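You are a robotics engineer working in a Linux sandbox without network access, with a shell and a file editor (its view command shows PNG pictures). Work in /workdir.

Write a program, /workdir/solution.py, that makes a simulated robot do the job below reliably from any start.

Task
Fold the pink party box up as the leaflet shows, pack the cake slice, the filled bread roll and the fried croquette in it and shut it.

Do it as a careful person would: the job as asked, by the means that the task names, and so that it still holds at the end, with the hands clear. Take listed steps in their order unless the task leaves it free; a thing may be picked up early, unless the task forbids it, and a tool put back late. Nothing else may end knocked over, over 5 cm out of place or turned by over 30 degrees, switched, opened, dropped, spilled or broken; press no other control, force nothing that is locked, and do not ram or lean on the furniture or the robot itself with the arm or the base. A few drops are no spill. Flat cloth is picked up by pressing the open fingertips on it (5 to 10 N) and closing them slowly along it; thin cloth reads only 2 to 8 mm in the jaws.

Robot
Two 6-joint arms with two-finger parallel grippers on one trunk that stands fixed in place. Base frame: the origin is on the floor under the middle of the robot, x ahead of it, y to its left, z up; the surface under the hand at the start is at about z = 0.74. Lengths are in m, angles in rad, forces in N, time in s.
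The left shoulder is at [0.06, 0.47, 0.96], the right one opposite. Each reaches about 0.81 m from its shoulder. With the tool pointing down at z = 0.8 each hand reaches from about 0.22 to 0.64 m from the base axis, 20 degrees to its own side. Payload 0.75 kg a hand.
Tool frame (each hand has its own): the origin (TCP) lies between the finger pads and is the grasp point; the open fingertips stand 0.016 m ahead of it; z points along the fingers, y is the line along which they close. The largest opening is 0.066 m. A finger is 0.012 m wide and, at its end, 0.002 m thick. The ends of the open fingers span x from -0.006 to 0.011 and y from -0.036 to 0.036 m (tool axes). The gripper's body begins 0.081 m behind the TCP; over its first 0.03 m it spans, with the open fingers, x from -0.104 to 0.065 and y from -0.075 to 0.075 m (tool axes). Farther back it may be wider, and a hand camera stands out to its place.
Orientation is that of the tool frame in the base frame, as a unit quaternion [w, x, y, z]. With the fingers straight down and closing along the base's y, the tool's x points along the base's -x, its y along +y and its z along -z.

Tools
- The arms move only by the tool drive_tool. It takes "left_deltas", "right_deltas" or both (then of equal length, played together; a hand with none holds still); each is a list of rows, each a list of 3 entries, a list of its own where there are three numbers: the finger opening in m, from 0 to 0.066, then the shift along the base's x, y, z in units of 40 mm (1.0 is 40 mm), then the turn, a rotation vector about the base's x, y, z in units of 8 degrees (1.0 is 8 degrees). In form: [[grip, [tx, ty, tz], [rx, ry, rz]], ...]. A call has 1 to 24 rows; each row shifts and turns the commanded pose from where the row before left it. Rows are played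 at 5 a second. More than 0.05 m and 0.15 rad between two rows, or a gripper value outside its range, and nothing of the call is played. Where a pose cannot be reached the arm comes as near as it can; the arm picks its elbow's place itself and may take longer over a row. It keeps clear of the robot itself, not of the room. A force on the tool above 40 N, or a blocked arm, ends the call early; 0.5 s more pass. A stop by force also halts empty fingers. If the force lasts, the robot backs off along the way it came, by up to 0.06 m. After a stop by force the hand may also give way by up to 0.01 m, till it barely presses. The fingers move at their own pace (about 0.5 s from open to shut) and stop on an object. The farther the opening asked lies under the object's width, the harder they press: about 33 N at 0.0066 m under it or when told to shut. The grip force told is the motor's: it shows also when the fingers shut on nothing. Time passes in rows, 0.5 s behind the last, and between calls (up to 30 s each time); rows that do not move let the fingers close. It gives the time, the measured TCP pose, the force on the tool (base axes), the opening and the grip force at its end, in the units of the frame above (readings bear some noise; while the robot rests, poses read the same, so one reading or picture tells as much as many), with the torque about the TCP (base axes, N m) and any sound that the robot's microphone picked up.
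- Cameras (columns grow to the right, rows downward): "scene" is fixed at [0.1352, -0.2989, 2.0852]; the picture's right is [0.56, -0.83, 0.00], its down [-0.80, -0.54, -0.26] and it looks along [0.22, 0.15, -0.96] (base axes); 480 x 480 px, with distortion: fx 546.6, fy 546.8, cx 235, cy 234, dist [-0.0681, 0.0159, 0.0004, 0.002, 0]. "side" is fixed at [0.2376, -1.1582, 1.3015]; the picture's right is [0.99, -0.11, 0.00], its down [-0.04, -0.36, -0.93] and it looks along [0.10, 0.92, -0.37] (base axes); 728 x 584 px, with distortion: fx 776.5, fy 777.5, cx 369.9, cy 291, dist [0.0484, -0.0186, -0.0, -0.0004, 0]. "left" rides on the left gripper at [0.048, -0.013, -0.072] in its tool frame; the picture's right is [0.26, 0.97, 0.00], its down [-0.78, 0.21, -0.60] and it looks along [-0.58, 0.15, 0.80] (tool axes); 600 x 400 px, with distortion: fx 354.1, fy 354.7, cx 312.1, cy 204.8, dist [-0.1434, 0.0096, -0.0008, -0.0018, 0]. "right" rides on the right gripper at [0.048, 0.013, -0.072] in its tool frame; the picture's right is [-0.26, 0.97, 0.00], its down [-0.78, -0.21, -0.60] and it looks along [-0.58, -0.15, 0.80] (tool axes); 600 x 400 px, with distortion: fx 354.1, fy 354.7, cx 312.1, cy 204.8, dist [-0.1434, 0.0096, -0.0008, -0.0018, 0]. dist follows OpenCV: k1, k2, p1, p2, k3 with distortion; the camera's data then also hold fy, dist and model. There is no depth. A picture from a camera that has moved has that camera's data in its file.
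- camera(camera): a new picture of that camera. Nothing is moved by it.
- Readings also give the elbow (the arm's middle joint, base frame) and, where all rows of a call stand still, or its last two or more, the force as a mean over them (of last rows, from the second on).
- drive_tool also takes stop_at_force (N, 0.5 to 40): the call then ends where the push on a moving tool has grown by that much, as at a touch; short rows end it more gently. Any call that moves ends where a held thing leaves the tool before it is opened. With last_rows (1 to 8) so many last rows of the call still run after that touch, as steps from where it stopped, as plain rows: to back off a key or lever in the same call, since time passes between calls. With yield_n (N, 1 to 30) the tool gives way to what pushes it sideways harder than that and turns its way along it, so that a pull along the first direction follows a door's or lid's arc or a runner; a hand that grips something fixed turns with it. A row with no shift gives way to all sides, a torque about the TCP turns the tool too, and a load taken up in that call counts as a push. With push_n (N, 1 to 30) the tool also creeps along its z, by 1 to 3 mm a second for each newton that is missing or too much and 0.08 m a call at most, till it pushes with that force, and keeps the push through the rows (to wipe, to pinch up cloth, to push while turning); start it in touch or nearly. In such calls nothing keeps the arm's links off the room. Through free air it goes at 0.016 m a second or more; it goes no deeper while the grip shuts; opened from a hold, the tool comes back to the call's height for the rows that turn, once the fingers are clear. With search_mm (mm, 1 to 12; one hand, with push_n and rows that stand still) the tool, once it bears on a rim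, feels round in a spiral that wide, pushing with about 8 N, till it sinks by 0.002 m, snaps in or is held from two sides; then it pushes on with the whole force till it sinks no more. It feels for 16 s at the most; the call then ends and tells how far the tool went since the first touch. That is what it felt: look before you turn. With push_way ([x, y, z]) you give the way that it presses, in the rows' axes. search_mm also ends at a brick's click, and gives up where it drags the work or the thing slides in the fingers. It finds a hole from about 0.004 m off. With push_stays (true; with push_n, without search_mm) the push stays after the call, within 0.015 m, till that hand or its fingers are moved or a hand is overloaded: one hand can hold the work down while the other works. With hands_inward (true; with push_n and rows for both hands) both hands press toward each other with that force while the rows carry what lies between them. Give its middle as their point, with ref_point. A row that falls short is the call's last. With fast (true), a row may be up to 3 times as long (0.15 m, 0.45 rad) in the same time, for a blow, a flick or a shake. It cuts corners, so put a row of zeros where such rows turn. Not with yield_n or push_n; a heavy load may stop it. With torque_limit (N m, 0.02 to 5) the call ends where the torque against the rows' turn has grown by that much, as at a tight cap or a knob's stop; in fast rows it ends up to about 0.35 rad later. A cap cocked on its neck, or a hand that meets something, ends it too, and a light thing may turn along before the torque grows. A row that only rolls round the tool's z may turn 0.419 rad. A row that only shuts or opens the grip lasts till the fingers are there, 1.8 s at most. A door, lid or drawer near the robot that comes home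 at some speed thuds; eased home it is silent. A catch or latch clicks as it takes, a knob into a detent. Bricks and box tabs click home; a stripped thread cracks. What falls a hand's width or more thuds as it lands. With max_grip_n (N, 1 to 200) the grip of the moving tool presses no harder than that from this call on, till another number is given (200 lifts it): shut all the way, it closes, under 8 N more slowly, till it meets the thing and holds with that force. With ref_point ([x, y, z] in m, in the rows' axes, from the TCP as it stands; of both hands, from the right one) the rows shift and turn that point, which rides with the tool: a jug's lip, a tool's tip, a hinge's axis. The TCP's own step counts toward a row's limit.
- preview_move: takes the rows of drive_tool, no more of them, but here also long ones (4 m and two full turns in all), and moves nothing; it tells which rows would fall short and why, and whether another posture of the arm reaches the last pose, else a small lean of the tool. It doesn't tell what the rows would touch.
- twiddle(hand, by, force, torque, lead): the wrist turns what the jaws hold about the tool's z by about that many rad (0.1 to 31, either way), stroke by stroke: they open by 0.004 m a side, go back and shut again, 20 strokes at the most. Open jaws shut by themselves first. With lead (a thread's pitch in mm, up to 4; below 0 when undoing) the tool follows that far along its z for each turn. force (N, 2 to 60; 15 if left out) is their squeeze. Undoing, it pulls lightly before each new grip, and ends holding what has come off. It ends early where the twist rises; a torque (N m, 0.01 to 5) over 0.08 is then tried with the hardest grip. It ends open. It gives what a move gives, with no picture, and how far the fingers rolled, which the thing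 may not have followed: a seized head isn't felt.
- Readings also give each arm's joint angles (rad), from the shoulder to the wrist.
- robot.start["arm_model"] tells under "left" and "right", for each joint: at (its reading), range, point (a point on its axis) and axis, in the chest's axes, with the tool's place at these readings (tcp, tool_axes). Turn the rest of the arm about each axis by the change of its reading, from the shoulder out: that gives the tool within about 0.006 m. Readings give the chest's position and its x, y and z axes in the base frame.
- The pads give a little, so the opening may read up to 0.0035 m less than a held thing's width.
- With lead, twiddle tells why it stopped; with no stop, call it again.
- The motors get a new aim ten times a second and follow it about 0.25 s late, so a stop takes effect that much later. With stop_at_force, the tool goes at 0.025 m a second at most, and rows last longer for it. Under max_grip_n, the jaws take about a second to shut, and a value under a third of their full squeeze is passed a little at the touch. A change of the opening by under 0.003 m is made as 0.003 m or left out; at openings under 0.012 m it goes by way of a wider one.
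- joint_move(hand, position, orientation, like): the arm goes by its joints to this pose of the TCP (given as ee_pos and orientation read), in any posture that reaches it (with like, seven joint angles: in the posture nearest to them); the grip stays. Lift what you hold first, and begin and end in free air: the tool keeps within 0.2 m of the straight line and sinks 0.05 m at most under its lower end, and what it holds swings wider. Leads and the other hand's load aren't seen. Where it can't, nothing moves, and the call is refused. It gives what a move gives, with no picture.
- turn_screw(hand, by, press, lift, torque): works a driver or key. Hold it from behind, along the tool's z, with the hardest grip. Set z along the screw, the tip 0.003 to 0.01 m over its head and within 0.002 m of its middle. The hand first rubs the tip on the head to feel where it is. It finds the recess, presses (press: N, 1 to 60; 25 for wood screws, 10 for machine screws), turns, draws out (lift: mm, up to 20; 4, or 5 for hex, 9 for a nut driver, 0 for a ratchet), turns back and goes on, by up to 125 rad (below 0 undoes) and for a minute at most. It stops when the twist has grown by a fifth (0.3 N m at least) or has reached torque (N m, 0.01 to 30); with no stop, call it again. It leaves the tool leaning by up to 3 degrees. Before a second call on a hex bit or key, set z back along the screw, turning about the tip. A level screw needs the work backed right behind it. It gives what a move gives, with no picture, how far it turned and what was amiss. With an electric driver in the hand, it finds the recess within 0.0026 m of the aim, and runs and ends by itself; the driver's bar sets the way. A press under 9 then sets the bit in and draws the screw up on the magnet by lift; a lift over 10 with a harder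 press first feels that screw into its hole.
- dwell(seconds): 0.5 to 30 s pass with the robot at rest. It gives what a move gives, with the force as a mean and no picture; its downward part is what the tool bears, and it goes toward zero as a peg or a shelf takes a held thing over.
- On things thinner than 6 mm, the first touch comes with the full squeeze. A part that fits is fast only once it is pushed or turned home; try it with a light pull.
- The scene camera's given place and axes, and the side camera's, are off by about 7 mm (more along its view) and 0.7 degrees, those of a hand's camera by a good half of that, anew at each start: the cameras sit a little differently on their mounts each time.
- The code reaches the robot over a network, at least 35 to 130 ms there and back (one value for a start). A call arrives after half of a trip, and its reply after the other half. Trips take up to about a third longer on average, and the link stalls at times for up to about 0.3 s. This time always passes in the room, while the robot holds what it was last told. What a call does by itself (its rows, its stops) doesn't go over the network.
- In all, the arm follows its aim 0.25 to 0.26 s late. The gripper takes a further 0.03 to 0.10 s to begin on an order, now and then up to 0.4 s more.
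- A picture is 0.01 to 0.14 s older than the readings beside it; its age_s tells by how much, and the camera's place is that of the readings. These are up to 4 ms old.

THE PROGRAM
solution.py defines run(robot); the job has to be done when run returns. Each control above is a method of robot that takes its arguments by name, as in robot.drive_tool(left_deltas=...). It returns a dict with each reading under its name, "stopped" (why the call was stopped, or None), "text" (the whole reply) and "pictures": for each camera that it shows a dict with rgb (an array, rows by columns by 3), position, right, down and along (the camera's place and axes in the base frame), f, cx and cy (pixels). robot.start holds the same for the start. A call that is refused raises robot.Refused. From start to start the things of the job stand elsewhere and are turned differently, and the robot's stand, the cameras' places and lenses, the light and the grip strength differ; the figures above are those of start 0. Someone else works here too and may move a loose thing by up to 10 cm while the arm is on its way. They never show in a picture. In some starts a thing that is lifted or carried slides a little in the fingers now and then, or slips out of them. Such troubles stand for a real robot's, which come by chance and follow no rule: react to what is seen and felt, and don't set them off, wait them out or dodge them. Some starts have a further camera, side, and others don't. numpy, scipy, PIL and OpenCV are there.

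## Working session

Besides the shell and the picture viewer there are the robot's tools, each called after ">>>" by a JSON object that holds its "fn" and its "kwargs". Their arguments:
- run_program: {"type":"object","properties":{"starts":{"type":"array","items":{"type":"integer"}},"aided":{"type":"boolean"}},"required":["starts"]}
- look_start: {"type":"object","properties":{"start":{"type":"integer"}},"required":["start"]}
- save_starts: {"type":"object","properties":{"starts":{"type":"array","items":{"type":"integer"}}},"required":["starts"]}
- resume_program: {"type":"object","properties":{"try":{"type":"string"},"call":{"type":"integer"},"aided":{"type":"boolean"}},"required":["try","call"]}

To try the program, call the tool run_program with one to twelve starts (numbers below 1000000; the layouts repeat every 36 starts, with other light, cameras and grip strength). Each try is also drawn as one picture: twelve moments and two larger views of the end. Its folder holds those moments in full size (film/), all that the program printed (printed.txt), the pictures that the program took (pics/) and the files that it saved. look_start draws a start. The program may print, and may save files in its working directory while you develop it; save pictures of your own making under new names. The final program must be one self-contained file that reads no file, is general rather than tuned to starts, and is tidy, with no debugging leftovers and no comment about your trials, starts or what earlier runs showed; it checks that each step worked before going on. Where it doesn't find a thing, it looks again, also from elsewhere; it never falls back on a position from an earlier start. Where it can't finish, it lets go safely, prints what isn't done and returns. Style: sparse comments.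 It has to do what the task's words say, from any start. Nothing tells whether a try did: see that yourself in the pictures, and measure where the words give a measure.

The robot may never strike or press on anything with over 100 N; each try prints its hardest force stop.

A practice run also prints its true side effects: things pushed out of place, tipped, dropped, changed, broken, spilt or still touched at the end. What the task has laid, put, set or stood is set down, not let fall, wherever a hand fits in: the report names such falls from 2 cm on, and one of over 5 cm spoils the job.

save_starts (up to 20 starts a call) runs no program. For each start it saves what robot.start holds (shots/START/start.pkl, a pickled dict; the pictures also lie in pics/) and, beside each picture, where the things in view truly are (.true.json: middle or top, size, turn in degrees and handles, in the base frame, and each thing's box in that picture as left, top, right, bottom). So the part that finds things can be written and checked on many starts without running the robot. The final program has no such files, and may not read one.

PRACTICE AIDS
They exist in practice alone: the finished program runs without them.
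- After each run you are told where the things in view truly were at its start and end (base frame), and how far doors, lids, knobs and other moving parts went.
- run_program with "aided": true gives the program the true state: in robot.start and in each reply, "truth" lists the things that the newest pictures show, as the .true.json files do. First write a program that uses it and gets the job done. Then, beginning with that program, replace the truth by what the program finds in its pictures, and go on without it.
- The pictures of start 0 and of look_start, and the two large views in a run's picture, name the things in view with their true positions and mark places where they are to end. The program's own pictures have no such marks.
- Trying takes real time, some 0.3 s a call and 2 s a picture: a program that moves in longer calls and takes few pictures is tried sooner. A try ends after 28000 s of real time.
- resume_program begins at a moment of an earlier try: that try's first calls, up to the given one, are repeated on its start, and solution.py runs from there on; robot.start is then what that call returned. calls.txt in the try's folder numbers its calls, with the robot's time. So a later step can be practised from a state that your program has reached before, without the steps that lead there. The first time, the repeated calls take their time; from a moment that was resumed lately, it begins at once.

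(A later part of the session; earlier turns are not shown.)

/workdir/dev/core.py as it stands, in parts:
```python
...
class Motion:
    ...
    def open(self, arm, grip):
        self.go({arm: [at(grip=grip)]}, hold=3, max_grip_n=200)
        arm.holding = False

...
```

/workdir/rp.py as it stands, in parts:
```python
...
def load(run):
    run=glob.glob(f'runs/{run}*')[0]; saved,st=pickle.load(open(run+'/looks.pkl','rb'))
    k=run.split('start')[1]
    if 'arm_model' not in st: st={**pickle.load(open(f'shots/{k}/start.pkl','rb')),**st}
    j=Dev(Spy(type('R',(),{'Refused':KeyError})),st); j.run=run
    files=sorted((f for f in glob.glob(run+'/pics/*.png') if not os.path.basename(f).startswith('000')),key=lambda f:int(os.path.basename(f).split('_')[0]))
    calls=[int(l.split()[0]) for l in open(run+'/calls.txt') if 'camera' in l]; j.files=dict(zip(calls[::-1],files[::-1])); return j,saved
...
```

>>> {"fn": "run_program", "kwargs": {"starts": [5,29,34,6,9,25,27,35], "aided": true}}

```text
start 5: the program ran to its end; ended at 1334 s after 575 calls; force stops 0; side effects: none; picture: runs/073_start5/film.png
truly, at the start (base frame, m): pink party box middle [0.333, 0.25, 0.741], turned 1.0 degrees; cake slice middle [0.332, -0.127, 0.754], turned -56.0 degrees; pink party box inside top [0.333, 0.252, 0.743], turned 1.0 degrees; filled bread roll middle [0.354, -0.029, 0.754], turned -167.0 degrees; fried croquette middle [0.482, 0.016, 0.75], turned 83.0 degrees; pink party box right back ear middle [0.442, 0.345, 0.741], turned to 0.0 degrees (shut 90.0, open 0.0); pink party box back wall middle [0.331, 0.346, 0.741], turned to -0.0 degrees (shut 90.0, open 0.0); pink party box right lid wing middle [0.427, 0.442, 0.741], turned to 0.0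 degrees (shut 90.0, open 0.0); pink party box right side middle [0.444, 0.253, 0.741], turned to -0.0 degrees (shut 90.0, open 0.0); pink party box lid middle [0.329, 0.436, 0.741], turned to -0.0 degrees (shut 90.0, open 0.0); party box leaflet middle [0.66, 0.38, 0.873], turned -103.0 degrees; pink party box right front ear middle [0.446, 0.16, 0.741], turned to -0.0 degrees (shut 90.0, open 0.0); pink party box left back ear middle [0.221, 0.34, 0.741], turned to 0.0 degrees (shut 90.0, open 0.0); pink party box lid flap middle [0.326, 0.522, 0.741], turned to -0.0 degrees (shut 90.0, open 0.0); pink party box left lid wing middle [0.23, 0.436, 0.741], turned to 0.0 degrees (shut 90.0, open 0.0); pink party box front wall middle [0.336, 0.154, 0.741], turned to -0.0 degrees (shut 90.0, open 0.0)
truly, at the end (base frame, m): pink party box middle [0.379, 0.004, 0.741], turned -1.0 degrees; cake slice middle [0.41, -0.008, 0.757], turned -2.0 degrees; pink party box inside top [0.379, 0.005, 0.743], turned -1.0 degrees; filled bread roll middle [0.338, 0.001, 0.757], turned -167.0 degrees; fried croquette middle [0.383, 0.037, 0.753], turned -179.0 degrees; pink party box wall top middle [0.378, -0.06, 0.8], turned to 82.6 degrees (shut 90.0, open 0.0); pink party box left front ear middle [0.326, -0.059, 0.77], turned to 89.6 degrees (shut 90.0, open 0.0); pink party box front wall middle [0.378, -0.063, 0.771], turned to 89.6 degrees (shut 90.0, open 0.0); pink party box inner wall middle [0.378, -0.056, 0.772], turned to 96.6 degrees (shut 90.0, open 0.0); pink party box lid flap middle [0.378, -0.052, 0.768], turned to 84.8 degrees (shut 90.0, open 0.0); pink party box left side middle [0.298, 0.005, 0.771], turned to 90.1 degrees (shut 90.0, open 0.0); pink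 party box left lid wing middle [0.303, 0.01, 0.775], turned to 90.3 degrees (shut 90.0, open 0.0); pink party box right front ear middle [0.43, -0.061, 0.77], turned to 89.6 degrees (shut 90.0, open 0.0); pink party box lid middle [0.379, 0.011, 0.796], turned to 95.0 degrees (shut 90.0, open 0.0); pink party box left back ear middle [0.329, 0.068, 0.77], turned to 89.9 degrees (shut 90.0, open 0.0); pink party box back wall middle [0.381, 0.071, 0.771], turned to 88.0 degrees (shut 90.0, open 0.0)
truly, parts that move: pink party box right back ear turns from 90 (shut) to 0 (open) degrees: 0 at the start, -77 to 167.1 on the way, 89.5 at the end; pink party box back wall turns from 90 (shut) to 0 (open) degrees: -0 at the start, -0.1 to 90.5 on the way, 88 at the end; pink party box right lid wing turns from 90 (shut) to 0 (open) degrees: 0 at the start, 0 to 172 on the way, 100.7 at the end; pink party box right side turns from 90 (shut) to 0 (open) degrees: -0 at the start, -0 to 160.7 on the way, 90.3 at the end; pink party box lid turns from 90 (shut) to 0 (open) degrees: -0 at the start, -0.3 to 95 on the way, 95 at the end; pink party box right front ear turns from 90 (shut) to 0 (open) degrees: -0 at the start, -77.1 to 152.7 on the way, 89.6 at the end; pink party box left back ear turns from 90 (shut) to 0 (open) degrees: 0 at the start, -76.5 to 169.7 on the way, 89.9 at the end; pink party box lid flap turns from 90 (shut) to 0 (open) degrees: -0 at the start, -0 to 117.5 on the way, 84.8 at the end
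17 DONE at call 575 cpu 236

start 29: the program ran to its end; ended at 1274 s after 589 calls; force stops 0; side effects: none; picture: runs/073_start29/film.png
truly, at the start (base frame, m): pink party box middle [0.484, 0.316, 0.741], turned 176.0 degrees; cake slice middle [0.382, -0.093, 0.754], turned 158.0 degrees; pink party box inside top [0.483, 0.314, 0.743], turned 176.0 degrees; filled bread roll middle [0.474, -0.166, 0.754], turned 37.0 degrees; fried croquette middle [0.571, -0.125, 0.75], turned 72.0 degrees; pink party box right back ear middle [0.366, 0.232, 0.741], turned to 0.0 degrees (shut 90.0, open 0.0); pink party box right lid wing middle [0.371, 0.134, 0.741], turned to 0.0 degrees (shut 90.0, open 0.0); pink party box right side middle [0.373, 0.324, 0.741], turned to -0.0 degrees (shut 90.0, open 0.0); pink party box back wall middle [0.476, 0.22, 0.741], turned to -0.0 degrees (shut 90.0, open 0.0); pink party box lid middle [0.469, 0.13, 0.741], turned to -0.0 degrees (shut 90.0, open 0.0); pink party box lid flap middle [0.463, 0.044, 0.741], turned to -0.0 degrees (shut 90.0, open 0.0); pink party box right front ear middle [0.381, 0.416, 0.741], turned to -0.0 degrees (shut 90.0, open 0.0); pink party box left back ear middle [0.587, 0.215, 0.741], turned to 0.0 degrees (shut 90.0, open 0.0); pink party box left lid wing middle [0.567, 0.119, 0.741], turned to 0.0 degrees (shut 90.0, open 0.0); pink party box front wall middle [0.491, 0.411, 0.741], turned to -0.0 degrees (shut 90.0, open 0.0); pink party box left side middle [0.594, 0.307, 0.741], turned to -0.0 degrees (shut 90.0, open 0.0)
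truly, at the end (base frame, m): pink party box middle [0.387, 0.003, 0.741], turned -2.0 degrees; cake slice middle [0.415, -0.01, 0.757], turned 177.0 degrees; pink party box inside top [0.387, 0.005, 0.743], turned -2.0 degrees; filled bread roll middle [0.345, 0.001, 0.757], turned 37.0 degrees; fried croquette middle [0.399, 0.036, 0.753], turned 179.0 degrees; pink party box wall top middle [0.384, -0.06, 0.8], turned to 82.8 degrees (shut 90.0, open 0.0); pink party box left front ear middle [0.332, -0.058, 0.77], turned to 89.6 degrees (shut 90.0, open 0.0); pink party box front wall middle [0.384, -0.063, 0.771], turned to 89.6 degrees (shut 90.0, open 0.0); pink party box inner wall middle [0.384, -0.056, 0.772], turned to 96.4 degrees (shut 90.0, open 0.0); pink party box lid flap middle [0.385, -0.052, 0.768], turned to 84.8 degrees (shut 90.0, open 0.0); pink party box left side middle [0.305, 0.006, 0.771], turned to 90.1 degrees (shut 90.0, open 0.0); pink party box right front ear middle [0.436, -0.062, 0.77], turned to 89.6 degrees (shut 90.0, open 0.0); pink party box left lid wing middle [0.311, 0.011, 0.775], turned to 92.7 degrees (shut 90.0, open 0.0); pink party box lid middle [0.387, 0.01, 0.796], turned to 95.0 degrees (shut 90.0, open 0.0); pink party box left back ear middle [0.337, 0.069, 0.77], turned to 89.7 degrees (shut 90.0, open 0.0); pink party box back wall middle [0.389, 0.071, 0.771], turned to 88.0 degrees (shut 90.0, open 0.0)
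truly, parts that move: pink party box right back ear turns from 90 (shut) to 0 (open) degrees: 0 at the start, -76.5 to 164.1 on the way, 89.5 at the end; pink party box right lid wing turns from 90 (shut) to 0 (open) degrees: 0 at the start, 0 to 172 on the way, 100.3 at the end; pink party box right side turns from 90 (shut) to 0 (open) degrees: -0 at the start, -0 to 160.6 on the way, 91 at the end; pink party box back wall turns from 90 (shut) to 0 (open) degrees: -0 at the start, -0.4 to 90.5 on the way, 88 at the end; pink party box lid turns from 90 (shut) to 0 (open) degrees: -0 at the start, -0.4 to 95 on the way, 95 at the end; pink party box lid flap turns from 90 (shut) to 0 (open) degrees: -0 at the start, -0 to 119.3 on the way, 84.8 at the end; pink party box right front ear turns from 90 (shut) to 0 (open) degrees: -0 at the start, -76.6 to 157.6 on the way, 89.6 at the end; pink party box left back ear turns from 90 (shut) to 0 (open) degrees: 0 at the start, -77.9 to 169.3 on the way, 89.7 at the end
17 DONE at call 589 cpu 228

start 34: the program ran to its end; ended at 1352 s after 570 calls; force stops 0; side effects: none; picture: runs/073_start34/film.png
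truly, at the start (base frame, m): pink party box middle [0.304, 0.119, 0.741], turned -9.0 degrees; cake slice middle [0.326, -0.173, 0.754], turned -179.0 degrees; pink party box inside top [0.305, 0.121, 0.743], turned -9.0 degrees; filled bread roll middle [0.438, -0.114, 0.754], turned 145.0 degrees; fried croquette middle [0.291, -0.304, 0.75], turned 66.0 degrees; pink party box right front ear middle [0.399, 0.01, 0.741], turned to -0.0 degrees (shut 90.0, open 0.0); pink party box front wall middle [0.289, 0.024, 0.741], turned to -0.0 degrees (shut 90.0, open 0.0); pink party box right side middle [0.414, 0.101, 0.741], turned to -0.0 degrees (shut 90.0, open 0.0); pink party box wall top middle [0.284, -0.008, 0.741], turned to -0.0 degrees (shut 90.0, open 0.0); pink party box inner wall middle [0.279, -0.039, 0.741], turned to -0.0 degrees (shut 90.0, open 0.0); pink party box right back ear middle [0.428, 0.193, 0.741], turned to 0.0 degrees (shut 90.0, open 0.0); pink party box back wall middle [0.32, 0.213, 0.741], turned to -0.0 degrees (shut 90.0, open 0.0); party box leaflet middle [0.618, 0.112, 0.873], turned -94.0 degrees; pink party box left front ear middle [0.18, 0.045, 0.741], turned to -0.0 degrees (shut 90.0, open 0.0); pink party box left side middle [0.195, 0.137, 0.741], turned to -0.0 degrees (shut 90.0, open 0.0); pink party box left back ear middle [0.21, 0.228, 0.741], turned to 0.0 degrees (shut 90.0, open 0.0)
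truly, at the end (base frame, m): pink party box middle [0.391, 0.002, 0.741], turned -1.0 degrees; cake slice middle [0.416, -0.004, 0.757], turned 178.0 degrees; pink party box inside top [0.391, 0.004, 0.743], turned -1.0 degrees; filled bread roll middle [0.352, 0.002, 0.757], turned 142.0 degrees; fried croquette middle [0.394, 0.042, 0.753], turned -1.0 degrees; pink party box wall top middle [0.389, -0.061, 0.799], turned to 93.1 degrees (shut 90.0, open 0.0); pink party box left front ear middle [0.337, -0.06, 0.771], turned to 89.6 degrees (shut 90.0, open 0.0); pink party box front wall middle [0.389, -0.064, 0.771], turned to 89.5 degrees (shut 90.0, open 0.0); pink party box inner wall middle [0.389, -0.057, 0.77], turned to 86.2 degrees (shut 90.0, open 0.0); pink party box lid flap middle [0.39, -0.053, 0.768], turned to 84.8 degrees (shut 90.0, open 0.0); pink party box left side middle [0.309, 0.004, 0.771], turned to 89.9 degrees (shut 90.0, open 0.0); pink party box left lid wing middle [0.314, 0.009, 0.775], turned to 90.7 degrees (shut 90.0, open 0.0); pink party box right front ear middle [0.441, -0.062, 0.77], turned to 89.6 degrees (shut 90.0, open 0.0); pink party box lid middle [0.391, 0.009, 0.796], turned to 95.0 degrees (shut 90.0, open 0.0); pink party box left back ear middle [0.34, 0.067, 0.771], turned to 89.5 degrees (shut 90.0, open 0.0); pink party box back wall middle [0.393, 0.07, 0.771], turned to 88.0 degrees (shut 90.0, open 0.0)
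truly, parts that move: pink party box right front ear turns from 90 (shut) to 0 (open) degrees: -0 at the start, -77 to 158.3 on the way, 89.6 at the end; pink party box front wall turns from 90 (shut) to 0 (open) degrees: -0 at the start, -0 to 90.5 on the way, 89.5 at the end; pink party box right side turns from 90 (shut) to 0 (open) degrees: -0 at the start, -0 to 160.7 on the way, 91.1 at the end; pink party box wall top turns from 90 (shut) to 0 (open) degrees: -0 at the start, -0 to 96.4 on the way, 93.1 at the end; pink party box inner wall turns from 90 (shut) to 0 (open) degrees: -0 at the start, -0 to 110.7 on the way, 86.2 at the end; pink party box right back ear turns from 90 (shut) to 0 (open) degrees: 0 at the start, -76.9 to 170.1 on the way, 89.5 at the end; pink party box back wall turns from 90 (shut) to 0 (open) degrees: -0 at the start, -0.4 to 90.6 on the way, 88 at the end; pink party box left front ear turns from 90 (shut) to 0 (open) degrees: -0 at the start, -73.3 to 157.4 on the way, 89.6 at the end
17 DONE at call 570 cpu 298

start 6: the program ran to its end; ended at 1074 s after 476 calls; force stops 0; side effects: none; picture: runs/073_start6/film.png
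truly, at the start (base frame, m): pink party box middle [0.425, 0.331, 0.741], turned -1.0 degrees; cake slice middle [0.605, -0.09, 0.754], turned -89.0 degrees; pink party box inside top [0.425, 0.332, 0.743], turned -1.0 degrees; filled bread roll middle [0.52, 0.044, 0.754], turned 4.0 degrees; fried croquette middle [0.521, -0.044, 0.75], turned 136.0 degrees; pink party box left side middle [0.314, 0.333, 0.741], turned to -0.0 degrees (shut 90.0, open 0.0); pink party box back wall middle [0.427, 0.426, 0.741], turned to -0.0 degrees (shut 90.0, open 0.0); pink party box front wall middle [0.423, 0.235, 0.741], turned to -0.0 degrees (shut 90.0, open 0.0); pink party box left back ear middle [0.316, 0.426, 0.741], turned to 0.0 degrees (shut 90.0, open 0.0); pink party box right side middle [0.536, 0.329, 0.741], turned to -0.0 degrees (shut 90.0, open 0.0); pink party box left front ear middle [0.313, 0.24, 0.741], turned to -0.0 degrees (shut 90.0, open 0.0); pink party box wall top middle [0.422, 0.203, 0.741], turned to -0.0 degrees (shut 90.0, open 0.0); pink party box right back ear middle [0.537, 0.421, 0.741], turned to 0.0 degrees (shut 90.0, open 0.0); pink party box right front ear middle [0.534, 0.236, 0.741], turned to -0.0 degrees (shut 90.0, open 0.0); pink party box inner wall middle [0.422, 0.171, 0.741], turned to -0.0 degrees (shut 90.0, open 0.0); pink party box lid middle [0.429, 0.517, 0.741], turned to -0.0 degrees (shut 90.0, open 0.0)
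truly, at the end (base frame, m): pink party box middle [0.386, 0.007, 0.741], turned 0.0 degrees; cake slice middle [0.415, 0.002, 0.757], turned 179.0 degrees; pink party box inside top [0.386, 0.009, 0.743], turned 0.0 degrees; filled bread roll middle [0.342, 0.006, 0.757], turned 131.0 degrees; fried croquette middle [0.394, 0.046, 0.753], turned -180.0 degrees; pink party box wall top middle [0.385, -0.056, 0.8], turned to 84.2 degrees (shut 90.0, open 0.0); pink party box left front ear middle [0.333, -0.056, 0.77], turned to 89.6 degrees (shut 90.0, open 0.0); pink party box front wall middle [0.385, -0.06, 0.771], turned to 89.5 degrees (shut 90.0, open 0.0); pink party box inner wall middle [0.385, -0.052, 0.772], turned to 95.0 degrees (shut 90.0, open 0.0); pink party box lid flap middle [0.385, -0.048, 0.77], turned to 85.4 degrees (shut 90.0, open 0.0); pink party box left side middle [0.304, 0.008, 0.771], turned to 90.4 degrees (shut 90.0, open 0.0); pink party box left lid wing middle [0.309, 0.013, 0.775], turned to 92.3 degrees (shut 90.0, open 0.0); pink party box lid middle [0.386, 0.014, 0.797], turned to 94.4 degrees (shut 90.0, open 0.0); pink party box right front ear middle [0.437, -0.056, 0.77], turned to 89.6 degrees (shut 90.0, open 0.0); pink party box left back ear middle [0.334, 0.071, 0.77], turned to 89.6 degrees (shut 90.0, open 0.0); pink party box back wall middle [0.386, 0.075, 0.771], turned to 88.0 degrees (shut 90.0, open 0.0)
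truly, parts that move: pink party box left side turns from 90 (shut) to 0 (open) degrees: -0 at the start, -0 to 160.5 on the way, 90.4 at the end; pink party box back wall turns from 90 (shut) to 0 (open) degrees: -0 at the start, -0.2 to 90.5 on the way, 88 at the end; pink party box front wall turns from 90 (shut) to 0 (open) degrees: -0 at the start, -0 to 90.5 on the way, 89.5 at the end; pink party box left back ear turns from 90 (shut) to 0 (open) degrees: 0 at the start, -76.5 to 166 on the way, 89.6 at the end; pink party box right side turns from 90 (shut) to 0 (open) degrees: -0 at the start, -0 to 146.1 on the way, 90.6 at the end; pink party box left front ear turns from 90 (shut) to 0 (open) degrees: -0 at the start, -76.6 to 159.4 on the way, 89.6 at the end; pink party box wall top turns from 90 (shut) to 0 (open) degrees: -0 at the start, -0 to 97.5 on the way, 84.2 at the end; pink party box right back ear turns from 90 (shut) to 0 (open) degrees: 0 at the start, -26.8 to 155.8 on the way, 89.5 at the end
17 DONE at call 476 cpu 146

start 9: the program ran to its end; ended at 873 s after 377 calls; force stops 2, the hardest at 42 N; side effects: none; picture: runs/073_start9/film.png
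truly, at the start (base frame, m): pink party box middle [0.465, 0.232, 0.741], turned 18.0 degrees; cake slice middle [0.613, -0.191, 0.754], turned 37.0 degrees; pink party box inside top [0.464, 0.234, 0.743], turned 18.0 degrees; filled bread roll middle [0.304, -0.179, 0.754], turned -117.0 degrees; fried croquette middle [0.613, -0.079, 0.75], turned 140.0 degrees; pink party box left side middle [0.36, 0.198, 0.741], turned to -0.0 degrees (shut 90.0, open 0.0); pink party box left front ear middle [0.388, 0.11, 0.741], turned to -0.0 degrees (shut 90.0, open 0.0); pink party box left back ear middle [0.331, 0.287, 0.741], turned to 0.0 degrees (shut 90.0, open 0.0); pink party box front wall middle [0.494, 0.141, 0.741], turned to -0.0 degrees (shut 90.0, open 0.0); pink party box wall top middle [0.504, 0.11, 0.741], turned to -0.0 degrees (shut 90.0, open 0.0); pink party box back wall middle [0.436, 0.323, 0.741], turned to -0.0 degrees (shut 90.0, open 0.0); pink party box inner wall middle [0.514, 0.08, 0.741], turned to -0.0 degrees (shut 90.0, open 0.0); pink party box right side middle [0.57, 0.266, 0.741], turned to -0.0 degrees (shut 90.0, open 0.0); pink party box left lid wing middle [0.313, 0.382, 0.741], turned to 0.0 degrees (shut 90.0, open 0.0); pink party box right front ear middle [0.598, 0.178, 0.741], turned to -0.0 degrees (shut 90.0, open 0.0); pink party box lid middle [0.408, 0.41, 0.741], turned to -0.0 degrees (shut 90.0, open 0.0)
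truly, at the end (base frame, m): pink party box middle [0.423, 0.034, 0.742], turned 6.0 degrees; cake slice middle [0.497, -0.281, 0.754], turned -46.0 degrees; pink party box inside top [0.423, 0.035, 0.743], turned 6.0 degrees; filled bread roll middle [0.297, -0.282, 0.754], turned -105.0 degrees; fried croquette middle [0.402, -0.307, 0.75], turned 180.0 degrees; pink party box lid flap middle [0.397, 0.304, 0.742], turned to 0.0 degrees (shut 90.0, open 0.0)
truly, parts that move: pink party box left side turns from 90 (shut) to 0 (open) degrees: -0 at the start, -0 to 160.9 on the way, 90.3 at the end; pink party box left front ear turns from 90 (shut) to 0 (open) degrees: -0 at the start, -77.7 to 156.2 on the way, 86.8 at the end; pink party box left back ear turns from 90 (shut) to 0 (open) degrees: 0 at the start, -77.7 to 169.1 on the way, 80.2 at the end; pink party box front wall turns from 90 (shut) to 0 (open) degrees: -0 at the start, -0.1 to 10.4 on the way, -0 at the end; pink party box wall top turns from 90 (shut) to 0 (open) degrees: -0 at the start, -0 to 17.3 on the way, 3.3 at the end; pink party box back wall turns from 90 (shut) to 0 (open) degrees: -0 at the start, -0.4 to 0.3 on the way, 0 at the end; pink party box inner wall turns from 90 (shut) to 0 (open) degrees: -0 at the start, -0.1 to 14.6 on the way, 0.1 at the end; pink party box right side turns from 90 (shut) to 0 (open) degrees: -0 at the start, -0 to 160.9 on the way, 77.6 at the end
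7 trying again: stopped in row 9 (right hand): the force on the tool pas
8 trying again: stopped in row 3 (left hand): the force on the tool pass
8 trying again: a pose is out of reach
8 trying again: a pose is out of reach
8 trying again: a pose is out of reach
8 trying again: a pose is out of reach
8 trying again: a pose is out of reach
8 NOT DONE raise the front cpu 216

start 25: the program ran to its end; ended at 1197 s after 539 calls; force stops 0; side effects: none; picture: runs/073_start25/film.png
truly, at the start (base frame, m): pink party box middle [0.433, 0.354, 0.741], turned 8.0 degrees; cake slice middle [0.477, -0.02, 0.754], turned 1.0 degrees; pink party box inside top [0.433, 0.356, 0.743], turned 8.0 degrees; filled bread roll middle [0.484, -0.132, 0.754], turned -93.0 degrees; fried croquette middle [0.607, -0.107, 0.75], turned -111.0 degrees; pink party box left front ear middle [0.337, 0.247, 0.741], turned to -0.0 degrees (shut 90.0, open 0.0); pink party box left side middle [0.324, 0.338, 0.741], turned to -0.0 degrees (shut 90.0, open 0.0); pink party box front wall middle [0.447, 0.259, 0.741], turned to -0.0 degrees (shut 90.0, open 0.0); pink party box wall top middle [0.452, 0.227, 0.741], turned to -0.0 degrees (shut 90.0, open 0.0); pink party box inner wall middle [0.456, 0.196, 0.741], turned to -0.0 degrees (shut 90.0, open 0.0); pink party box left back ear middle [0.311, 0.43, 0.741], turned to 0.0 degrees (shut 90.0, open 0.0); pink party box back wall middle [0.42, 0.449, 0.741], turned to -0.0 degrees (shut 90.0, open 0.0); pink party box right front ear middle [0.556, 0.278, 0.741], turned to -0.0 degrees (shut 90.0, open 0.0); pink party box right side middle [0.543, 0.37, 0.741], turned to -0.0 degrees (shut 90.0,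 open 0.0); pink party box right back ear middle [0.529, 0.462, 0.741], turned to 0.0 degrees (shut 90.0, open 0.0); pink party box left lid wing middle [0.309, 0.528, 0.741], turned to 0.0 degrees (shut 90.0, open 0.0)
truly, at the end (base frame, m): pink party box middle [0.381, 0.004, 0.741], turned 0.0 degrees; cake slice middle [0.41, -0.003, 0.757], turned 0.0 degrees; pink party box inside top [0.381, 0.006, 0.743], turned 0.0 degrees; filled bread roll middle [0.341, 0.002, 0.757], turned -94.0 degrees; fried croquette middle [0.387, 0.041, 0.753], turned 1.0 degrees; pink party box wall top middle [0.38, -0.059, 0.8], turned to 79.8 degrees (shut 90.0, open 0.0); pink party box left front ear middle [0.328, -0.059, 0.77], turned to 89.6 degrees (shut 90.0, open 0.0); pink party box front wall middle [0.38, -0.063, 0.771], turned to 89.6 degrees (shut 90.0, open 0.0); pink party box inner wall middle [0.38, -0.056, 0.772], turned to 99.4 degrees (shut 90.0, open 0.0); pink party box lid flap middle [0.38, -0.051, 0.768], turned to 84.8 degrees (shut 90.0, open 0.0); pink party box left side middle [0.3, 0.005, 0.771], turned to 90.4 degrees (shut 90.0, open 0.0); pink party box left lid wing middle [0.304, 0.01, 0.775], turned to 89.9 degrees (shut 90.0, open 0.0); pink party box right front ear middle [0.432, -0.06, 0.77], turned to 89.6 degrees (shut 90.0, open 0.0); pink party box lid middle [0.381, 0.011, 0.796], turned to 95.0 degrees (shut 90.0, open 0.0); pink party box left back ear middle [0.329, 0.068, 0.77], turned to 89.5 degrees (shut 90.0, open 0.0); pink party box back wall middle [0.381, 0.072, 0.771], turned to 88.0 degrees (shut 90.0, open 0.0)
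truly, parts that move: pink party box left front ear turns from 90 (shut) to 0 (open) degrees: -0 at the start, -77.6 to 158.8 on the way, 89.6 at the end; pink party box left side turns from 90 (shut) to 0 (open) degrees: -0 at the start, -0 to 160.8 on the way, 90.4 at the end; pink party box front wall turns from 90 (shut) to 0 (open) degrees: -0 at the start, -0 to 90.5 on the way, 89.6 at the end; pink party box wall top turns from 90 (shut) to 0 (open) degrees: -0 at the start, -0 to 97 on the way, 79.8 at the end; pink party box inner wall turns from 90 (shut) to 0 (open) degrees: -0 at the start, -0 to 110.5 on the way, 99.4 at the end; pink party box left back ear turns from 90 (shut) to 0 (open) degrees: 0 at the start, -77.5 to 169.4 on the way, 89.5 at the end; pink party box back wall turns from 90 (shut) to 0 (open) degrees: -0 at the start, -0.4 to 90.5 on the way, 88 at the end; pink party box right front ear turns from 90 (shut) to 0 (open) degrees: -0 at the start, -76.5 to 154.4 on the way, 89.6 at the end
17 DONE at call 539 cpu 226

start 27: the program ran to its end; ended at 1277 s after 578 calls; force stops 0; side effects: none; picture: runs/073_start27/film.png
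truly, at the start (base frame, m): pink party box middle [0.48, 0.304, 0.741], turned -168.0 degrees; cake slice middle [0.511, -0.099, 0.754], turned 135.0 degrees; pink party box inside top [0.481, 0.302, 0.743], turned -168.0 degrees; filled bread roll middle [0.516, -0.189, 0.754], turned -157.0 degrees; fried croquette middle [0.597, -0.166, 0.75], turned 48.0 degrees; pink party box right lid wing middle [0.424, 0.098, 0.741], turned to 0.0 degrees (shut 90.0, open 0.0); pink party box right back ear middle [0.392, 0.19, 0.741], turned to 0.0 degrees (shut 90.0, open 0.0); pink party box right side middle [0.372, 0.28, 0.741], turned to -0.0 degrees (shut 90.0, open 0.0); pink party box lid flap middle [0.538, 0.038, 0.741], turned to -0.0 degrees (shut 90.0, open 0.0); pink party box right front ear middle [0.353, 0.371, 0.741], turned to -0.0 degrees (shut 90.0, open 0.0); pink party box back wall middle [0.501, 0.21, 0.741], turned to -0.0 degrees (shut 90.0, open 0.0); pink party box lid middle [0.52, 0.121, 0.741], turned to -0.0 degrees (shut 90.0, open 0.0); pink party box front wall middle [0.46, 0.397, 0.741], turned to -0.0 degrees (shut 90.0, open 0.0); pink party box wall top middle [0.454, 0.429, 0.741], turned to -0.0 degrees (shut 90.0, open 0.0); pink party box left lid wing middle [0.616, 0.139, 0.741], turned to 0.0 degrees (shut 90.0, open 0.0); pink party box left back ear middle [0.608, 0.236, 0.741], turned to 0.0 degrees (shut 90.0, open 0.0)
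truly, at the end (base frame, m): pink party box middle [0.391, 0.006, 0.741], turned 0.0 degrees; cake slice middle [0.415, -0.003, 0.757], turned 179.0 degrees; pink party box inside top [0.391, 0.008, 0.743], turned 0.0 degrees; filled bread roll middle [0.354, 0.008, 0.757], turned 138.0 degrees; fried croquette middle [0.399, 0.054, 0.753], turned -176.0 degrees; pink party box wall top middle [0.39, -0.057, 0.799], turned to 90.7 degrees (shut 90.0, open 0.0); pink party box left front ear middle [0.338, -0.057, 0.77], turned to 89.6 degrees (shut 90.0, open 0.0); pink party box front wall middle [0.39, -0.06, 0.771], turned to 89.5 degrees (shut 90.0, open 0.0); pink party box inner wall middle [0.39, -0.053, 0.771], turned to 88.6 degrees (shut 90.0, open 0.0); pink party box lid flap middle [0.39, -0.049, 0.768], turned to 84.8 degrees (shut 90.0, open 0.0); pink party box left side middle [0.309, 0.007, 0.771], turned to 90.3 degrees (shut 90.0, open 0.0); pink party box left lid wing middle [0.314, 0.012, 0.775], turned to 92.0 degrees (shut 90.0, open 0.0); pink party box lid middle [0.391, 0.013, 0.796], turned to 95.0 degrees (shut 90.0, open 0.0); pink party box right front ear middle [0.442, -0.057, 0.77], turned to 89.6 degrees (shut 90.0, open 0.0); pink party box left back ear middle [0.339, 0.07, 0.77], turned to 89.5 degrees (shut 90.0, open 0.0); pink party box back wall middle [0.391, 0.074, 0.771], turned to 88.0 degrees (shut 90.0, open 0.0)
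truly, parts that move: pink party box right lid wing turns from 90 (shut) to 0 (open) degrees: 0 at the start, 0 to 172 on the way, 100 at the end; pink party box right back ear turns from 90 (shut) to 0 (open) degrees: 0 at the start, -77.3 to 164 on the way, 89.5 at the end; pink party box right side turns from 90 (shut) to 0 (open) degrees: -0 at the start, -0 to 160.8 on the way, 90.8 at the end; pink party box lid flap turns from 90 (shut) to 0 (open) degrees: -0 at the start, -0 to 119.6 on the way, 84.8 at the end; pink party box right front ear turns from 90 (shut) to 0 (open) degrees: -0 at the start, -77.4 to 157.2 on the way, 89.6 at the end; pink party box back wall turns from 90 (shut) to 0 (open) degrees: -0 at the start, -0.3 to 90.5 on the way, 88 at the end; pink party box lid turns from 90 (shut) to 0 (open) degrees: -0 at the start, -0.3 to 95.1 on the way, 95 at the end; pink party box front wall turns from 90 (shut) to 0 (open) degrees: -0 at the start, -0 to 90.5 on the way, 89.5 at the end
17 DONE at call 578 cpu 229

start 35: the program ran to its end; ended at 1237 s after 526 calls; force stops 0; side effects: none; picture: runs/073_start35/film.png
truly, at the start (base frame, m): pink party box middle [0.44, 0.063, 0.741], turned 15.0 degrees; cake slice middle [0.307, -0.374, 0.754], turned -177.0 degrees; pink party box inside top [0.439, 0.065, 0.743], turned 15.0 degrees; filled bread roll middle [0.394, -0.287, 0.754], turned -2.0 degrees; fried croquette middle [0.474, -0.214, 0.75], turned -74.0 degrees; pink party box left side middle [0.333, 0.035, 0.741], turned to -0.0 degrees (shut 90.0, open 0.0); pink party box left back ear middle [0.309, 0.124, 0.741], turned to 0.0 degrees (shut 90.0, open 0.0); pink party box left front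 ear middle [0.357, -0.055, 0.741], turned to -0.0 degrees (shut 90.0, open 0.0); pink party box back wall middle [0.415, 0.156, 0.741], turned to -0.0 degrees (shut 90.0, open 0.0); pink party box front wall middle [0.465, -0.029, 0.741], turned to -0.0 degrees (shut 90.0, open 0.0); pink party box wall top middle [0.473, -0.061, 0.741], turned to -0.0 degrees (shut 90.0, open 0.0); pink party box left lid wing middle [0.296, 0.221, 0.741], turned to 0.0 degrees (shut 90.0, open 0.0); pink party box inner wall middle [0.481, -0.091, 0.741], turned to -0.0 degrees (shut 90.0, open 0.0); pink party box lid middle [0.392, 0.243, 0.741], turned to -0.0 degrees (shut 90.0, open 0.0); pink party box right side middle [0.547, 0.092, 0.741], turned to -0.0 degrees (shut 90.0, open 0.0); pink party box right back ear middle [0.523, 0.181, 0.741], turned to 0.0 degrees (shut 90.0, open 0.0)
truly, at the end (base frame, m): pink party box middle [0.395, 0.01, 0.741], turned 1.0 degrees; cake slice middle [0.423, 0.005, 0.757], turned 1.0 degrees; pink party box inside top [0.395, 0.012, 0.743], turned 1.0 degrees; filled bread roll middle [0.357, 0.01, 0.757], turned -2.0 degrees; fried croquette middle [0.398, 0.051, 0.753], turned 2.0 degrees; pink party box wall top middle [0.396, -0.053, 0.8], turned to 88.1 degrees (shut 90.0, open 0.0); pink party box left front ear middle [0.344, -0.054, 0.77], turned to 89.6 degrees (shut 90.0, open 0.0); pink party box front wall middle [0.396, -0.057, 0.771], turned to 89.5 degrees (shut 90.0, open 0.0); pink party box inner wall middle [0.396, -0.05, 0.771], turned to 91.2 degrees (shut 90.0, open 0.0); pink party box lid flap middle [0.396, -0.045, 0.769], turned to 85.2 degrees (shut 90.0, open 0.0); pink party box left side middle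 [0.314, 0.009, 0.771], turned to 90.4 degrees (shut 90.0, open 0.0); pink party box left lid wing middle [0.319, 0.014, 0.775], turned to 92.5 degrees (shut 90.0, open 0.0); pink party box lid middle [0.395, 0.017, 0.797], turned to 94.6 degrees (shut 90.0, open 0.0); pink party box right front ear middle [0.448, -0.052, 0.77], turned to 89.6 degrees (shut 90.0, open 0.0); pink party box left back ear middle [0.342, 0.073, 0.77], turned to 89.6 degrees (shut 90.0, open 0.0); pink party box back wall middle [0.394, 0.078, 0.771], turned to 88.0 degrees (shut 90.0, open 0.0)
truly, parts that move: pink party box left side turns from 90 (shut) to 0 (open) degrees: -0 at the start, -0 to 160.3 on the way, 90.4 at the end; pink party box left back ear turns from 90 (shut) to 0 (open) degrees: 0 at the start, -75.7 to 168.3 on the way, 89.6 at the end; pink party box left front ear turns from 90 (shut) to 0 (open) degrees: -0 at the start, -75.7 to 156.3 on the way, 89.6 at the end; pink party box back wall turns from 90 (shut) to 0 (open) degrees: -0 at the start, -0.4 to 90.6 on the way, 88 at the end; pink party box front wall turns from 90 (shut) to 0 (open) degrees: -0 at the start, -0 to 90.5 on the way, 89.5 at the end; pink party box wall top turns from 90 (shut) to 0 (open) degrees: -0 at the start, -0.6 to 96.7 on the way, 88.1 at the end; pink party box left lid wing turns from 90 (shut) to 0 (open) degrees: 0 at the start, 0 to 172 on the way, 92.5 at the end; pink party box inner wall turns from 90 (shut) to 0 (open) degrees: -0 at the start, -0.4 to 110.1 on the way, 91.2 at the end
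17 DONE at call 526 cpu 233
```

```bash
cd /workdir && sed -n '/=== step 7/,$p' runs/073_start9/log.txt | cut -c1-230 | head -64
```

```text
=== step 7 fold in an ear from call 212 cpu 151
plan [418.  62.  -7.] m=9 r:12(platform) c=0 z=[0.  0.4] b=[-0.1 -0.9] 0 l:9(things) c=7 z=[-0.1 -0.5] b=[ 1.  -0.1] 0
#216 confirm 17/2 at 417,62,-7 err [-1.7  3.2 -0.2] |
#217 confirm 175/0 at 417,62,-7 err [-1.6  3.1 -0. ] |
  #218 approach r:e=[ 2  9 20] F=[ -7 -10  22] g=40 l:e=[1 1 0] F=[-2  2  3] g=0 | ls=83 box=425,65,-8
  #219 press l:e=[ 1 -2  2] F=[-4  4  6] g=0 | box=426,64,-8
  #220 press l:e=[ 0  0 -1] F=[ 1  0 22] g=0 |
#221 confirm 0/2 at 417,62,-7 err [-8.6 -1.9  1. ] |
#222 confirm 195/0 at 426,67,-8 err [0.  2.7 0.1] |
#223 !! stopped in row 9 (right hand): the force on the tool passed its limit at 42 N (the readings are from after the stop); the commanded pose is now the measured one
trying again: stopped in row 9 (right hand): the force on the tool passed its limit at 42 N (the readings are from after the stop); the commanded pose is now the measured one
  #224 let_go l:e=[ 0 -8 14] F=[ 7 -3 -3] g=0 r:e=[-9  5 12] F=[ 4  5 -3] g=40 | ls=85 lfe=-39 box=434,69,-4
  #225 let_go l:e=[-1 -9 14] F=[ 6 -3 -2] g=0 r:e=[-9  4 12] F=[ 5  6 -3] g=40 |
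#230 inspect 661/40 685/1 at 432,71,-4 err [-1.8  2.5 -0.4] |
  leaves ls=86(85) lfe=-39(-39)
table 238.0 -448.0 foods cake [ 496. -279.] err [-1.4  2.1] 0 t0 brea [ 296. -279.] err [-1.1  2.6] -75 t0 croq [ 400. -304.] err [-2.2  2.9] -0 t0
plan [432.  71.  -4.] m=9 r:11(j7) c=0 z=[0.  0.5] b=[0.1 0.9] 0 l:9(things) c=1 z=[-0.1 -0.5] b=[0.  0.8] 0
#236 confirm 166/0 at 431,71,-4 err [-2.7  1.7 -0.3] |
  #237 approach r:e=[ 3 -2  0] F=[1 2 2] g=40 l:e=[3 3 1] F=[ 1 -1  3] g=0 |
  #238 press l:e=[0 0 3] F=[-4  5 10] g=0 |
  #239 press l:e=[0 0 0] F=[ 6 -3 23] g=0 |
#240 confirm 104/6 at 431,69,-4 err [-3.4  0.5 -0.5] |
  #242 fold_ear r:e=[-1  2  1] F=[-4 -7  2] g=40 | ls=74 lfe=156
  #243 fold_ear r:e=[3 3 2] F=[ 1  1 -3] g=40 | ls=78 lfe=87
  #244 let_go l:e=[ 1 -2 -1] F=[ 9 -5 -3] g=0 | box=435,68,-4
#249 inspect 696/9 671/32 at 434,70,-4 err [-1.   1.8 -0.1] |
  leaves ls=80(78) lfe=87(87)
=== step 8 raise the front from call 249 cpu 163
goal [418.  20.   2.] m=6
drag [418.  20.   2.] m=21 l:21(things) c=0 z=[0. 0.] b=[-0.1 -1. ] 0
#251 confirm 52/1 at 433,69,-4 err [-1.6  0.8 -0.1] |
  #252 approach l:e=[1 2 0] F=[1 0 2] g=48 |
  #253 pinch l:e=[ 1 -2  2] F=[-2  2  3] g=48 |
  #254 shut l:e=[ 1 -2  1] F=[-1  5  4] g=2 | ls=91 box=436,67,-5
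  #255 pull l:e=[1 0 0] F=[-6  9  2] g=2 | box=422,17,1
  #256 open l:e=[ 1 -1  0] F=[-2  5  2] g=24 |
  #257 let_go l:e=[ 0 -2 -2] F=[-1  0 -4] g=24 |
#261 inspect 673/4 at 420,19,1 err [-2.   1.8  0.1] |
plan [420.  19.   1.] m=8 r:13(j7) c=1 z=[0.3 0.2] b=[-0.9  0.3] 0 l:10(things) c=4 z=[ 0.  -0.6] b=[-0.   0.8] 0
#265 confirm 184/0 at 420,18,1 err [-1.7  0.8  0.3] |
  #266 approach r:e=[-3 -4  0] F=[1 0 2] g=66 l:e=[4 5 1] F=[-1  0  3] g=48 |
  #267 pinch l:e=[1 1 1] F=[-3  4  3] g=48 |
  #268 shut l:e=[ 1 -1  1] F=[-3  4  3] g=2 | ls=88 box=424,18,2
#269 confirm 59/4 at 422,18,2 err [-1.9  0.2  0.5] |
  #270 lift_edge r:e=[-11  20   7] F=[-2 -2  0] g=66 | box=426,21,3
  #271 lift_edge r:e=[-12  21   4] F=[ 0 -1 -4] g=66 | box=426,20,3
  #272 lift_edge r:e=[-1 -1 -2] F=[0 1 3] g=66 |
  #273 raise_front r:e=[-5  7 -4] F=[-6 -9  1] g=66 | box=426,19,3
  #274 raise_front r:e=[ 1  2 -2] F=[ 6  6 -2] g=66 |
  #275 open l:e=[ 3 -1  1] F=[-1  2  1] g=24 |
  #276 let_go l:e=[ 0 -1  1] F=[ 5 -4 -4] g=24 |
#281 inspect 647/77 670/60 729/1 740/1 at 424,21,2 err [-2.3  1.8 -0.6] fw~1(0) wt~-1(0) iw~-1(-0) |
  leaves ls=87(88) rs=76(77)
plan [424.  21.   2.] m=8 r:8(reach) c=9 z=[0.3 0.2] b=[-0.9  0.4] 0 l:9(things) c=4 z=[ 0.  -0.6] b=[-0.   0.8] 0
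#285 confirm 148/0 at 425,20,3 err [-1.5  0.5 -0.1] |
  #286 approach r:e=[-2 -3 -1] F=[2 1 3] g=66 l:e=[-11   7  -8] F=[-2  4  3] g=48 |
  #287 pinch l:e=[-7  2 -3] F=[-4  3  3] g=48 | ls=92 lbe=91
  #288 shut l:e=[-6  2 -4] F=[-3  2  4] g=2 | box=420,18,2
#289 confirm 69/5 at 418,18,2 err [-1.9  0.5  0.1] |
  #290 lift_edge r:e=[-14  26   8] F=[-2 -2 -1] g=66 | box=423,22,3
  #291 lift_edge r:e=[-15  27   6] F=[ 0 -1 -3] g=66 |
  #292 lift_edge r:e=[ 0 -2 -1] F=[1 0 3] g=66 | box=424,22,3
  #293 raise_front r:e=[-5  6 -3] F=[ -7 -10   0] g=66 |
  #294 raise_front r:e=[ 0  1 -1] F=[ 6  6 -2] g=66 | box=424,21,3
```

```bash
cd /workdir && grep -nE "lfe" runs/073_start9/log.txt | cut -c1-170 | head -8; sed -n '/=== step 8/,$p' runs/073_start9/log.txt | cut -c1-250 | sed -n '38,100p' | grep -vE "confirm|^table"
```

```text
100:  #143 fold_over r:e=[6 2 5] F=[-7 -5 16] g=16 | ls=161 lbe=-78 lfe=-78 box=421,58,2
101:  #144 fold_over r:e=[3 1 3] F=[ 2  1 -4] g=66 | ls=94 lbe=-43 lfe=-43
104:  leaves ls=92(94) lfe=-42(-43) lbe=-42(-43)
165:  #224 let_go l:e=[ 0 -8 14] F=[ 7 -3 -3] g=0 r:e=[-9  5 12] F=[ 4  5 -3] g=40 | ls=85 lfe=-39 box=434,69,-4
168:  leaves ls=86(85) lfe=-39(-39)
176:  #242 fold_ear r:e=[-1  2  1] F=[-4 -7  2] g=40 | ls=74 lfe=156
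177:  #243 fold_ear r:e=[3 3 2] F=[ 1  1 -3] g=40 | ls=78 lfe=87
180:  leaves ls=80(78) lfe=87(87)
  #295 open l:e=[-2  3 -4] F=[0 0 2] g=24 |
  #296 let_go l:e=[-5  4 -6] F=[ 5 -4 -5] g=24 | lbe=87 box=419,25,2
#301 inspect 635/52 679/36 721/1 724/1 at 418,27,2 err [-1.4  1.7 -0.1] fw~1(0) wt~-1(0) iw~-1(-0) |
  leaves ls=87(92) rs=78(77)
plan [418.  27.   2.] m=7 r:7(reach) c=1 z=[0.3 0.2] b=[-0.9  0.4] 0 l:9(things) c=4 z=[ 0.  -0.6] b=[-0.   0.8] 0
  #306 approach r:e=[-2 -3  0] F=[0 0 3] g=66 l:e=[ -5   6 -13] F=[ 0 -1  2] g=48 |
  #307 pinch l:e=[ 1  0 -4] F=[-4  2  4] g=48 |
  #308 shut l:e=[ 3 -2 -3] F=[-2  2  1] g=2 | ls=81 box=426,29,5 t1
  #311 lift_edge r:e=[1 2 3] F=[-2 -9 -1] g=66 | box=426,31,6
  #312 lift_edge r:e=[ 6 -2  3] F=[ 2 -7 -1] g=66 | fw=10 wt=17 iw=15 box=427,34,7
  #313 lift_edge r:e=[ 0 -1  0] F=[0 2 2] g=66 | fw=-0 wt=3 iw=0 box=427,32,6
  #314 raise_front r:e=[-5  7 -3] F=[ -6 -10   0] g=66 | box=430,33,6
  #315 raise_front r:e=[ 1  1 -1] F=[ 6  6 -1] g=66 |
  #316 open l:e=[ 7  1 -4] F=[-1  2  1] g=24 |
  #317 let_go l:e=[ 3 -4  0] F=[ 3 -5 -4] g=24 |
#322 inspect 511/77 590/2 612/1 618/1 at 428,35,6 err [-1.8  1.5 -0. ] fw~2(0) wt~0(3) iw~1(0) |
  leaves ls=81(81) rs=78(78)
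plan [428.  35.   6.] m=4 r:4(reach) c=10 z=[0.4 0.2] b=[-0.9  0.3] 0 l:6(things) c=4 z=[ 0.1 -0.6] b=[-0.1  0.8] 0
#327 !! stopped in row 3 (left hand): the force on the tool passed its limit at 40 N (the readings are from after the stop); the commanded pose is now the measured one
trying again: stopped in row 3 (left hand): the force on the tool passed its limit at 40 N (the readings are from after the stop); the commanded pose is now the measured one
  #328 let_go l:e=[-2 -2 -1] F=[ 5 -5 -4] g=48 r:e=[12  0  7] F=[ 5  5 -2] g=66 | ls=90 lbe=80 box=423,34,6
  #329 let_go l:e=[33 -4 14] F=[ 5 -4 -4] g=48 |
#334 inspect 546/1 at 421,35,6 err [-1.8  0.8 -0.5] |
plan [421.  35.   6.] m=5 r:7(reach) c=10 z=[0.4 0.2] b=[-0.9  0.3] 0 l:6(things) c=4 z=[ 0.1 -0.6] b=[-0.1  0.8] 0
#338 !! left hand out of reach, approached as far as the arm can: row 14 (row 14: joint 6 at its end (1 is at the shoulder); short by 0.021 m and 0.052 rad)
trying again: a pose is out of reach
#343 inspect 516/2 at 421,35,5 err [-2.1  0.8 -0.6] |
plan [421.  35.   5.] m=4 r:8(reach) c=2 z=[0.4 0.2] b=[-0.9  0.3] 0 l:6(things) c=4 z=[ 0.1 -0.6] b=[-0.1  0.8] 0
#347 !! left hand out of reach, approached as far as the arm can: row 4 (row 4: joint 6 at its end (1 is at the shoulder); short by 0.002 m and 0.052 rad)
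trying again: a pose is out of reach
#351 inspect 525/1 at 421,35,5 err [-2.   0.9 -0.6] |
plan [421.  35.   5.] m=5 r:7(reach) c=10 z=[0.4 0.2] b=[-0.9  0.3] 0 l:6(things) c=4 z=[ 0.1 -0.6] b=[-0.1  0.8] 0
#355 !! left hand out of reach, approached as far as the arm can: row 4 (row 4: joint 6 at its end (1 is at the shoulder); short by 0.002 m and 0.07 rad)
trying again: a pose is out of reach
#359 inspect 521/2 at 421,35,5 err [-2.2  0.9 -0.6] |
plan [421.  35.   5.] m=5 r:7(reach) c=10 z=[0.4 0.2] b=[-0.9  0.3] 0 l:6(things) c=4 z=[ 0.1 -0.6] b=[-0.1  0.8] 0
#363 !! left hand out of reach, approached as far as the arm can: row 4 (row 4: joint 6 at its end (1 is at the shoulder); short by 0.002 m and 0.07 rad)
trying again: a pose is out of reach
#367 inspect 522/3 at 421,35,5 err [-2.3  0.8 -0.6] |
plan [421.  35.   5.] m=4 r:8(reach) c=2 z=[0.4 0.2] b=[-0.9  0.3] 0 l:6(things) c=4 z=[ 0.1 -0.6] b=[-0.1  0.8] 0
#371 !! left hand out of reach, approached as far as the arm can: row 4 (row 4: joint 6 at its end (1 is at the shoulder); short by 0.002 m and 0.07 rad)
trying again: a pose is out of reach
#375 inspect 523/2 at 421,35,5 err [-2.2  0.8 -0.6] |
NOT DONE raise the front
```

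```bash
cd /workdir && python3 - <<'EOF'
import pickle,numpy as np
np.set_printoptions(precision=1,suppress=True,linewidth=200)
M=pickle.load(open('runs/073_start9/moves.pkl','rb'))
for m in M:
    if m['arm']=='left' and m['free'] and (205<m['n']<240 or m['n']>280 and m['n']<352): print(m['n'],m['by'],'aim',m['aim']*57.3,'err',(m['q']-m['aim'])*57.3,'bias',m['bias']*57.3)
print()
for r in ('073_start6','073_start25'):
  M=pickle.load(open(f'runs/{r}/moves.pkl','rb'))
  for a in('left','right'):
    B=np.array([m['bias'] for m in M if m['arm']==a and m['free']])*57.3; print(r,a,B.mean(0).round(2),B.std(0).round(2))
EOF
sed -n '336,339p' runs/073_start9/calls.txt | cut -c1-200
```

```text
209 travel aim [  4.2 -14.3 126.5  36.5  69.5 -39.5] err [ 1.   0.1  0.6 -0.6 -1.   0.5] bias [-0.1  0.1  0.   0.3 -0.1 -0.7]
214 travel aim [32.4 34.1 88.4 41.1 54.5  3.2] err [-0.6  0.2 -0.9 -0.3  1.   0.1] bias [ 0.8  0.2  0.4 -0.2 -0.8 -0.3]
218 approach aim [32.4 43.1 89.2 46.6 47.4 -5.4] err [-0.3  0.2 -0.2  0.2  0.5  0.2] bias [ 0.3  0.3 -0.1 -0.5 -0.2 -0.2]
227 travel aim [  3.1 -12.7 124.9  36.4  70.1 -40.4] err [ 1.5 -1.6 -0.4  0.6  0.5  1.1] bias [ 0.   0.4 -0.2 -0.3  0.1 -0.1]
231 travel aim [-20.4 -15.1 126.5  -0.   68.7 -20.4] err [-0.4 -1.1 -0.1  0.6  1.7 -1.1] bias [ 1.3 -0.5 -0.5  0.2  0.4  0.7]
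234 travel aim [ 33.9  48.   62.2  36.5  62.9 103.6] err [ 0.   0.1 -0.9 -2.6 -0.8  1.9] bias [ 1.  -1.2 -0.5  0.7  1.5 -0.1]
237 approach aim [34.6 54.9 63.9 37.7 54.8 99.4] err [-0.2 -0.3  0.2 -0.7 -0.4  0.6] bias [ 1.  -1.2 -1.  -1.4  1.   1.3]
283 travel aim [ 49.8  27.6 101.7  47.3  29.4 104.5] err [ -3.6   0.5   3.6  14.3   4.5 -14.8] bias [ 0.9 -1.5 -1.4 -6.9  0.6  6.4]
286 approach aim [ 47.9  34.9 102.4  67.9  28.7  83.7] err [-0.7  0.5  1.5  2.8  2.7 -4.1] bias [-2.1 -1.2  0.6  4.5  3.3 -4.7]
298 travel aim [ 13.8 -14.2 126.3  37.1  64.2 -31.8] err [  4.2  -0.4  -2.5 -13.8  -2.8  14.4] bias [-2.7 -0.9  1.5  6.8  4.9 -7.8]
303 travel aim [ 49.7  26.4 103.9  48.9  29.  102.2] err [  7.2  -2.8   6.7   6.9 -17.5  -4.9] bias [-2.7 -0.9  1.5  6.8  4.9 -7.8]
306 approach aim [ 53.7  30.7 111.6  95.4  11.5  54.6] err [  0.3   1.1  -1.  -19.1  -0.4  18.6] bias [-2.7 -0.9  1.5  6.8  4.9 -7.8]
319 travel aim [ 11.1 -13.8 125.9  37.   65.7 -34. ] err [ 2.  -1.7  2.5  6.7 -8.7 -5.7] bias [-2.4 -0.2  0.9 -8.5  4.7  6.2]
324 travel aim [ 49.4  26.5 103.8  47.7  26.9 106.3] err [ -0.9  -0.6  10.2  48.   -0.2 -45.3] bias [-2.4 -0.2  0.9 -8.5  4.7  6.2]
331 travel aim [ 10.2 -13.5 125.6  37.   66.2 -34.7] err [  3.7   0.5  -8.3 -29.9  -2.   28.2] bias [ -3.2  -0.6   6.6  29.9   4.6 -27.8]
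335 travel aim [-20.4 -15.1 126.5  -0.   68.7 -20.4] err [-5.6 -1.6  0.3 -5.7  5.1  0.7] bias [ -3.2  -0.6   6.6  29.9   4.6 -27.8]
340 travel aim [ 10.3 -14.7 126.8  37.   66.2 -34.7] err [ -0.2  -3.5  16.9 -55.1 -35.2  39.8] bias [ -3.2  -0.6   6.6  29.9   4.6 -27.8]
344 travel aim [-20.4 -15.1 126.5  -0.   68.7 -20.4] err [ -7.6   1.8   1.6 -17.9  -1.9  15.5] bias [ -3.2  -0.6   6.6  29.9   4.6 -27.8]
348 travel aim [ 10.3 -14.7 126.8  37.   66.2 -34.6] err [ -4.2  -3.5   7.9 -38.3 -22.1  27.6] bias [ -3.2  -0.6   6.6  29.9   4.6 -27.8]

073_start6 left [ 0.3  0.2 -0.1 -0.2 -0.2  0.3] [0.4 0.2 0.3 0.2 0.3 0.3]
073_start6 right [ 0.2  0.2 -0.1 -0.1 -0.1  0. ] [0.3 0.2 0.5 0.3 0.3 0.4]
073_start25 left [-0.2  0.2 -0.2 -0.1  0.2 -0.2] [0.4 0.3 0.4 0.3 0.4 0.4]
073_start25 right [ 0.3  0.2  0.1 -0.2 -0.4  0.4] [0.4 0.2 0.5 0.4 0.5 0.5]
336 774.8 s camera
337 780.6 s drive_tool
338 784.5 s drive_tool
339 788.6 s drive_tool
```

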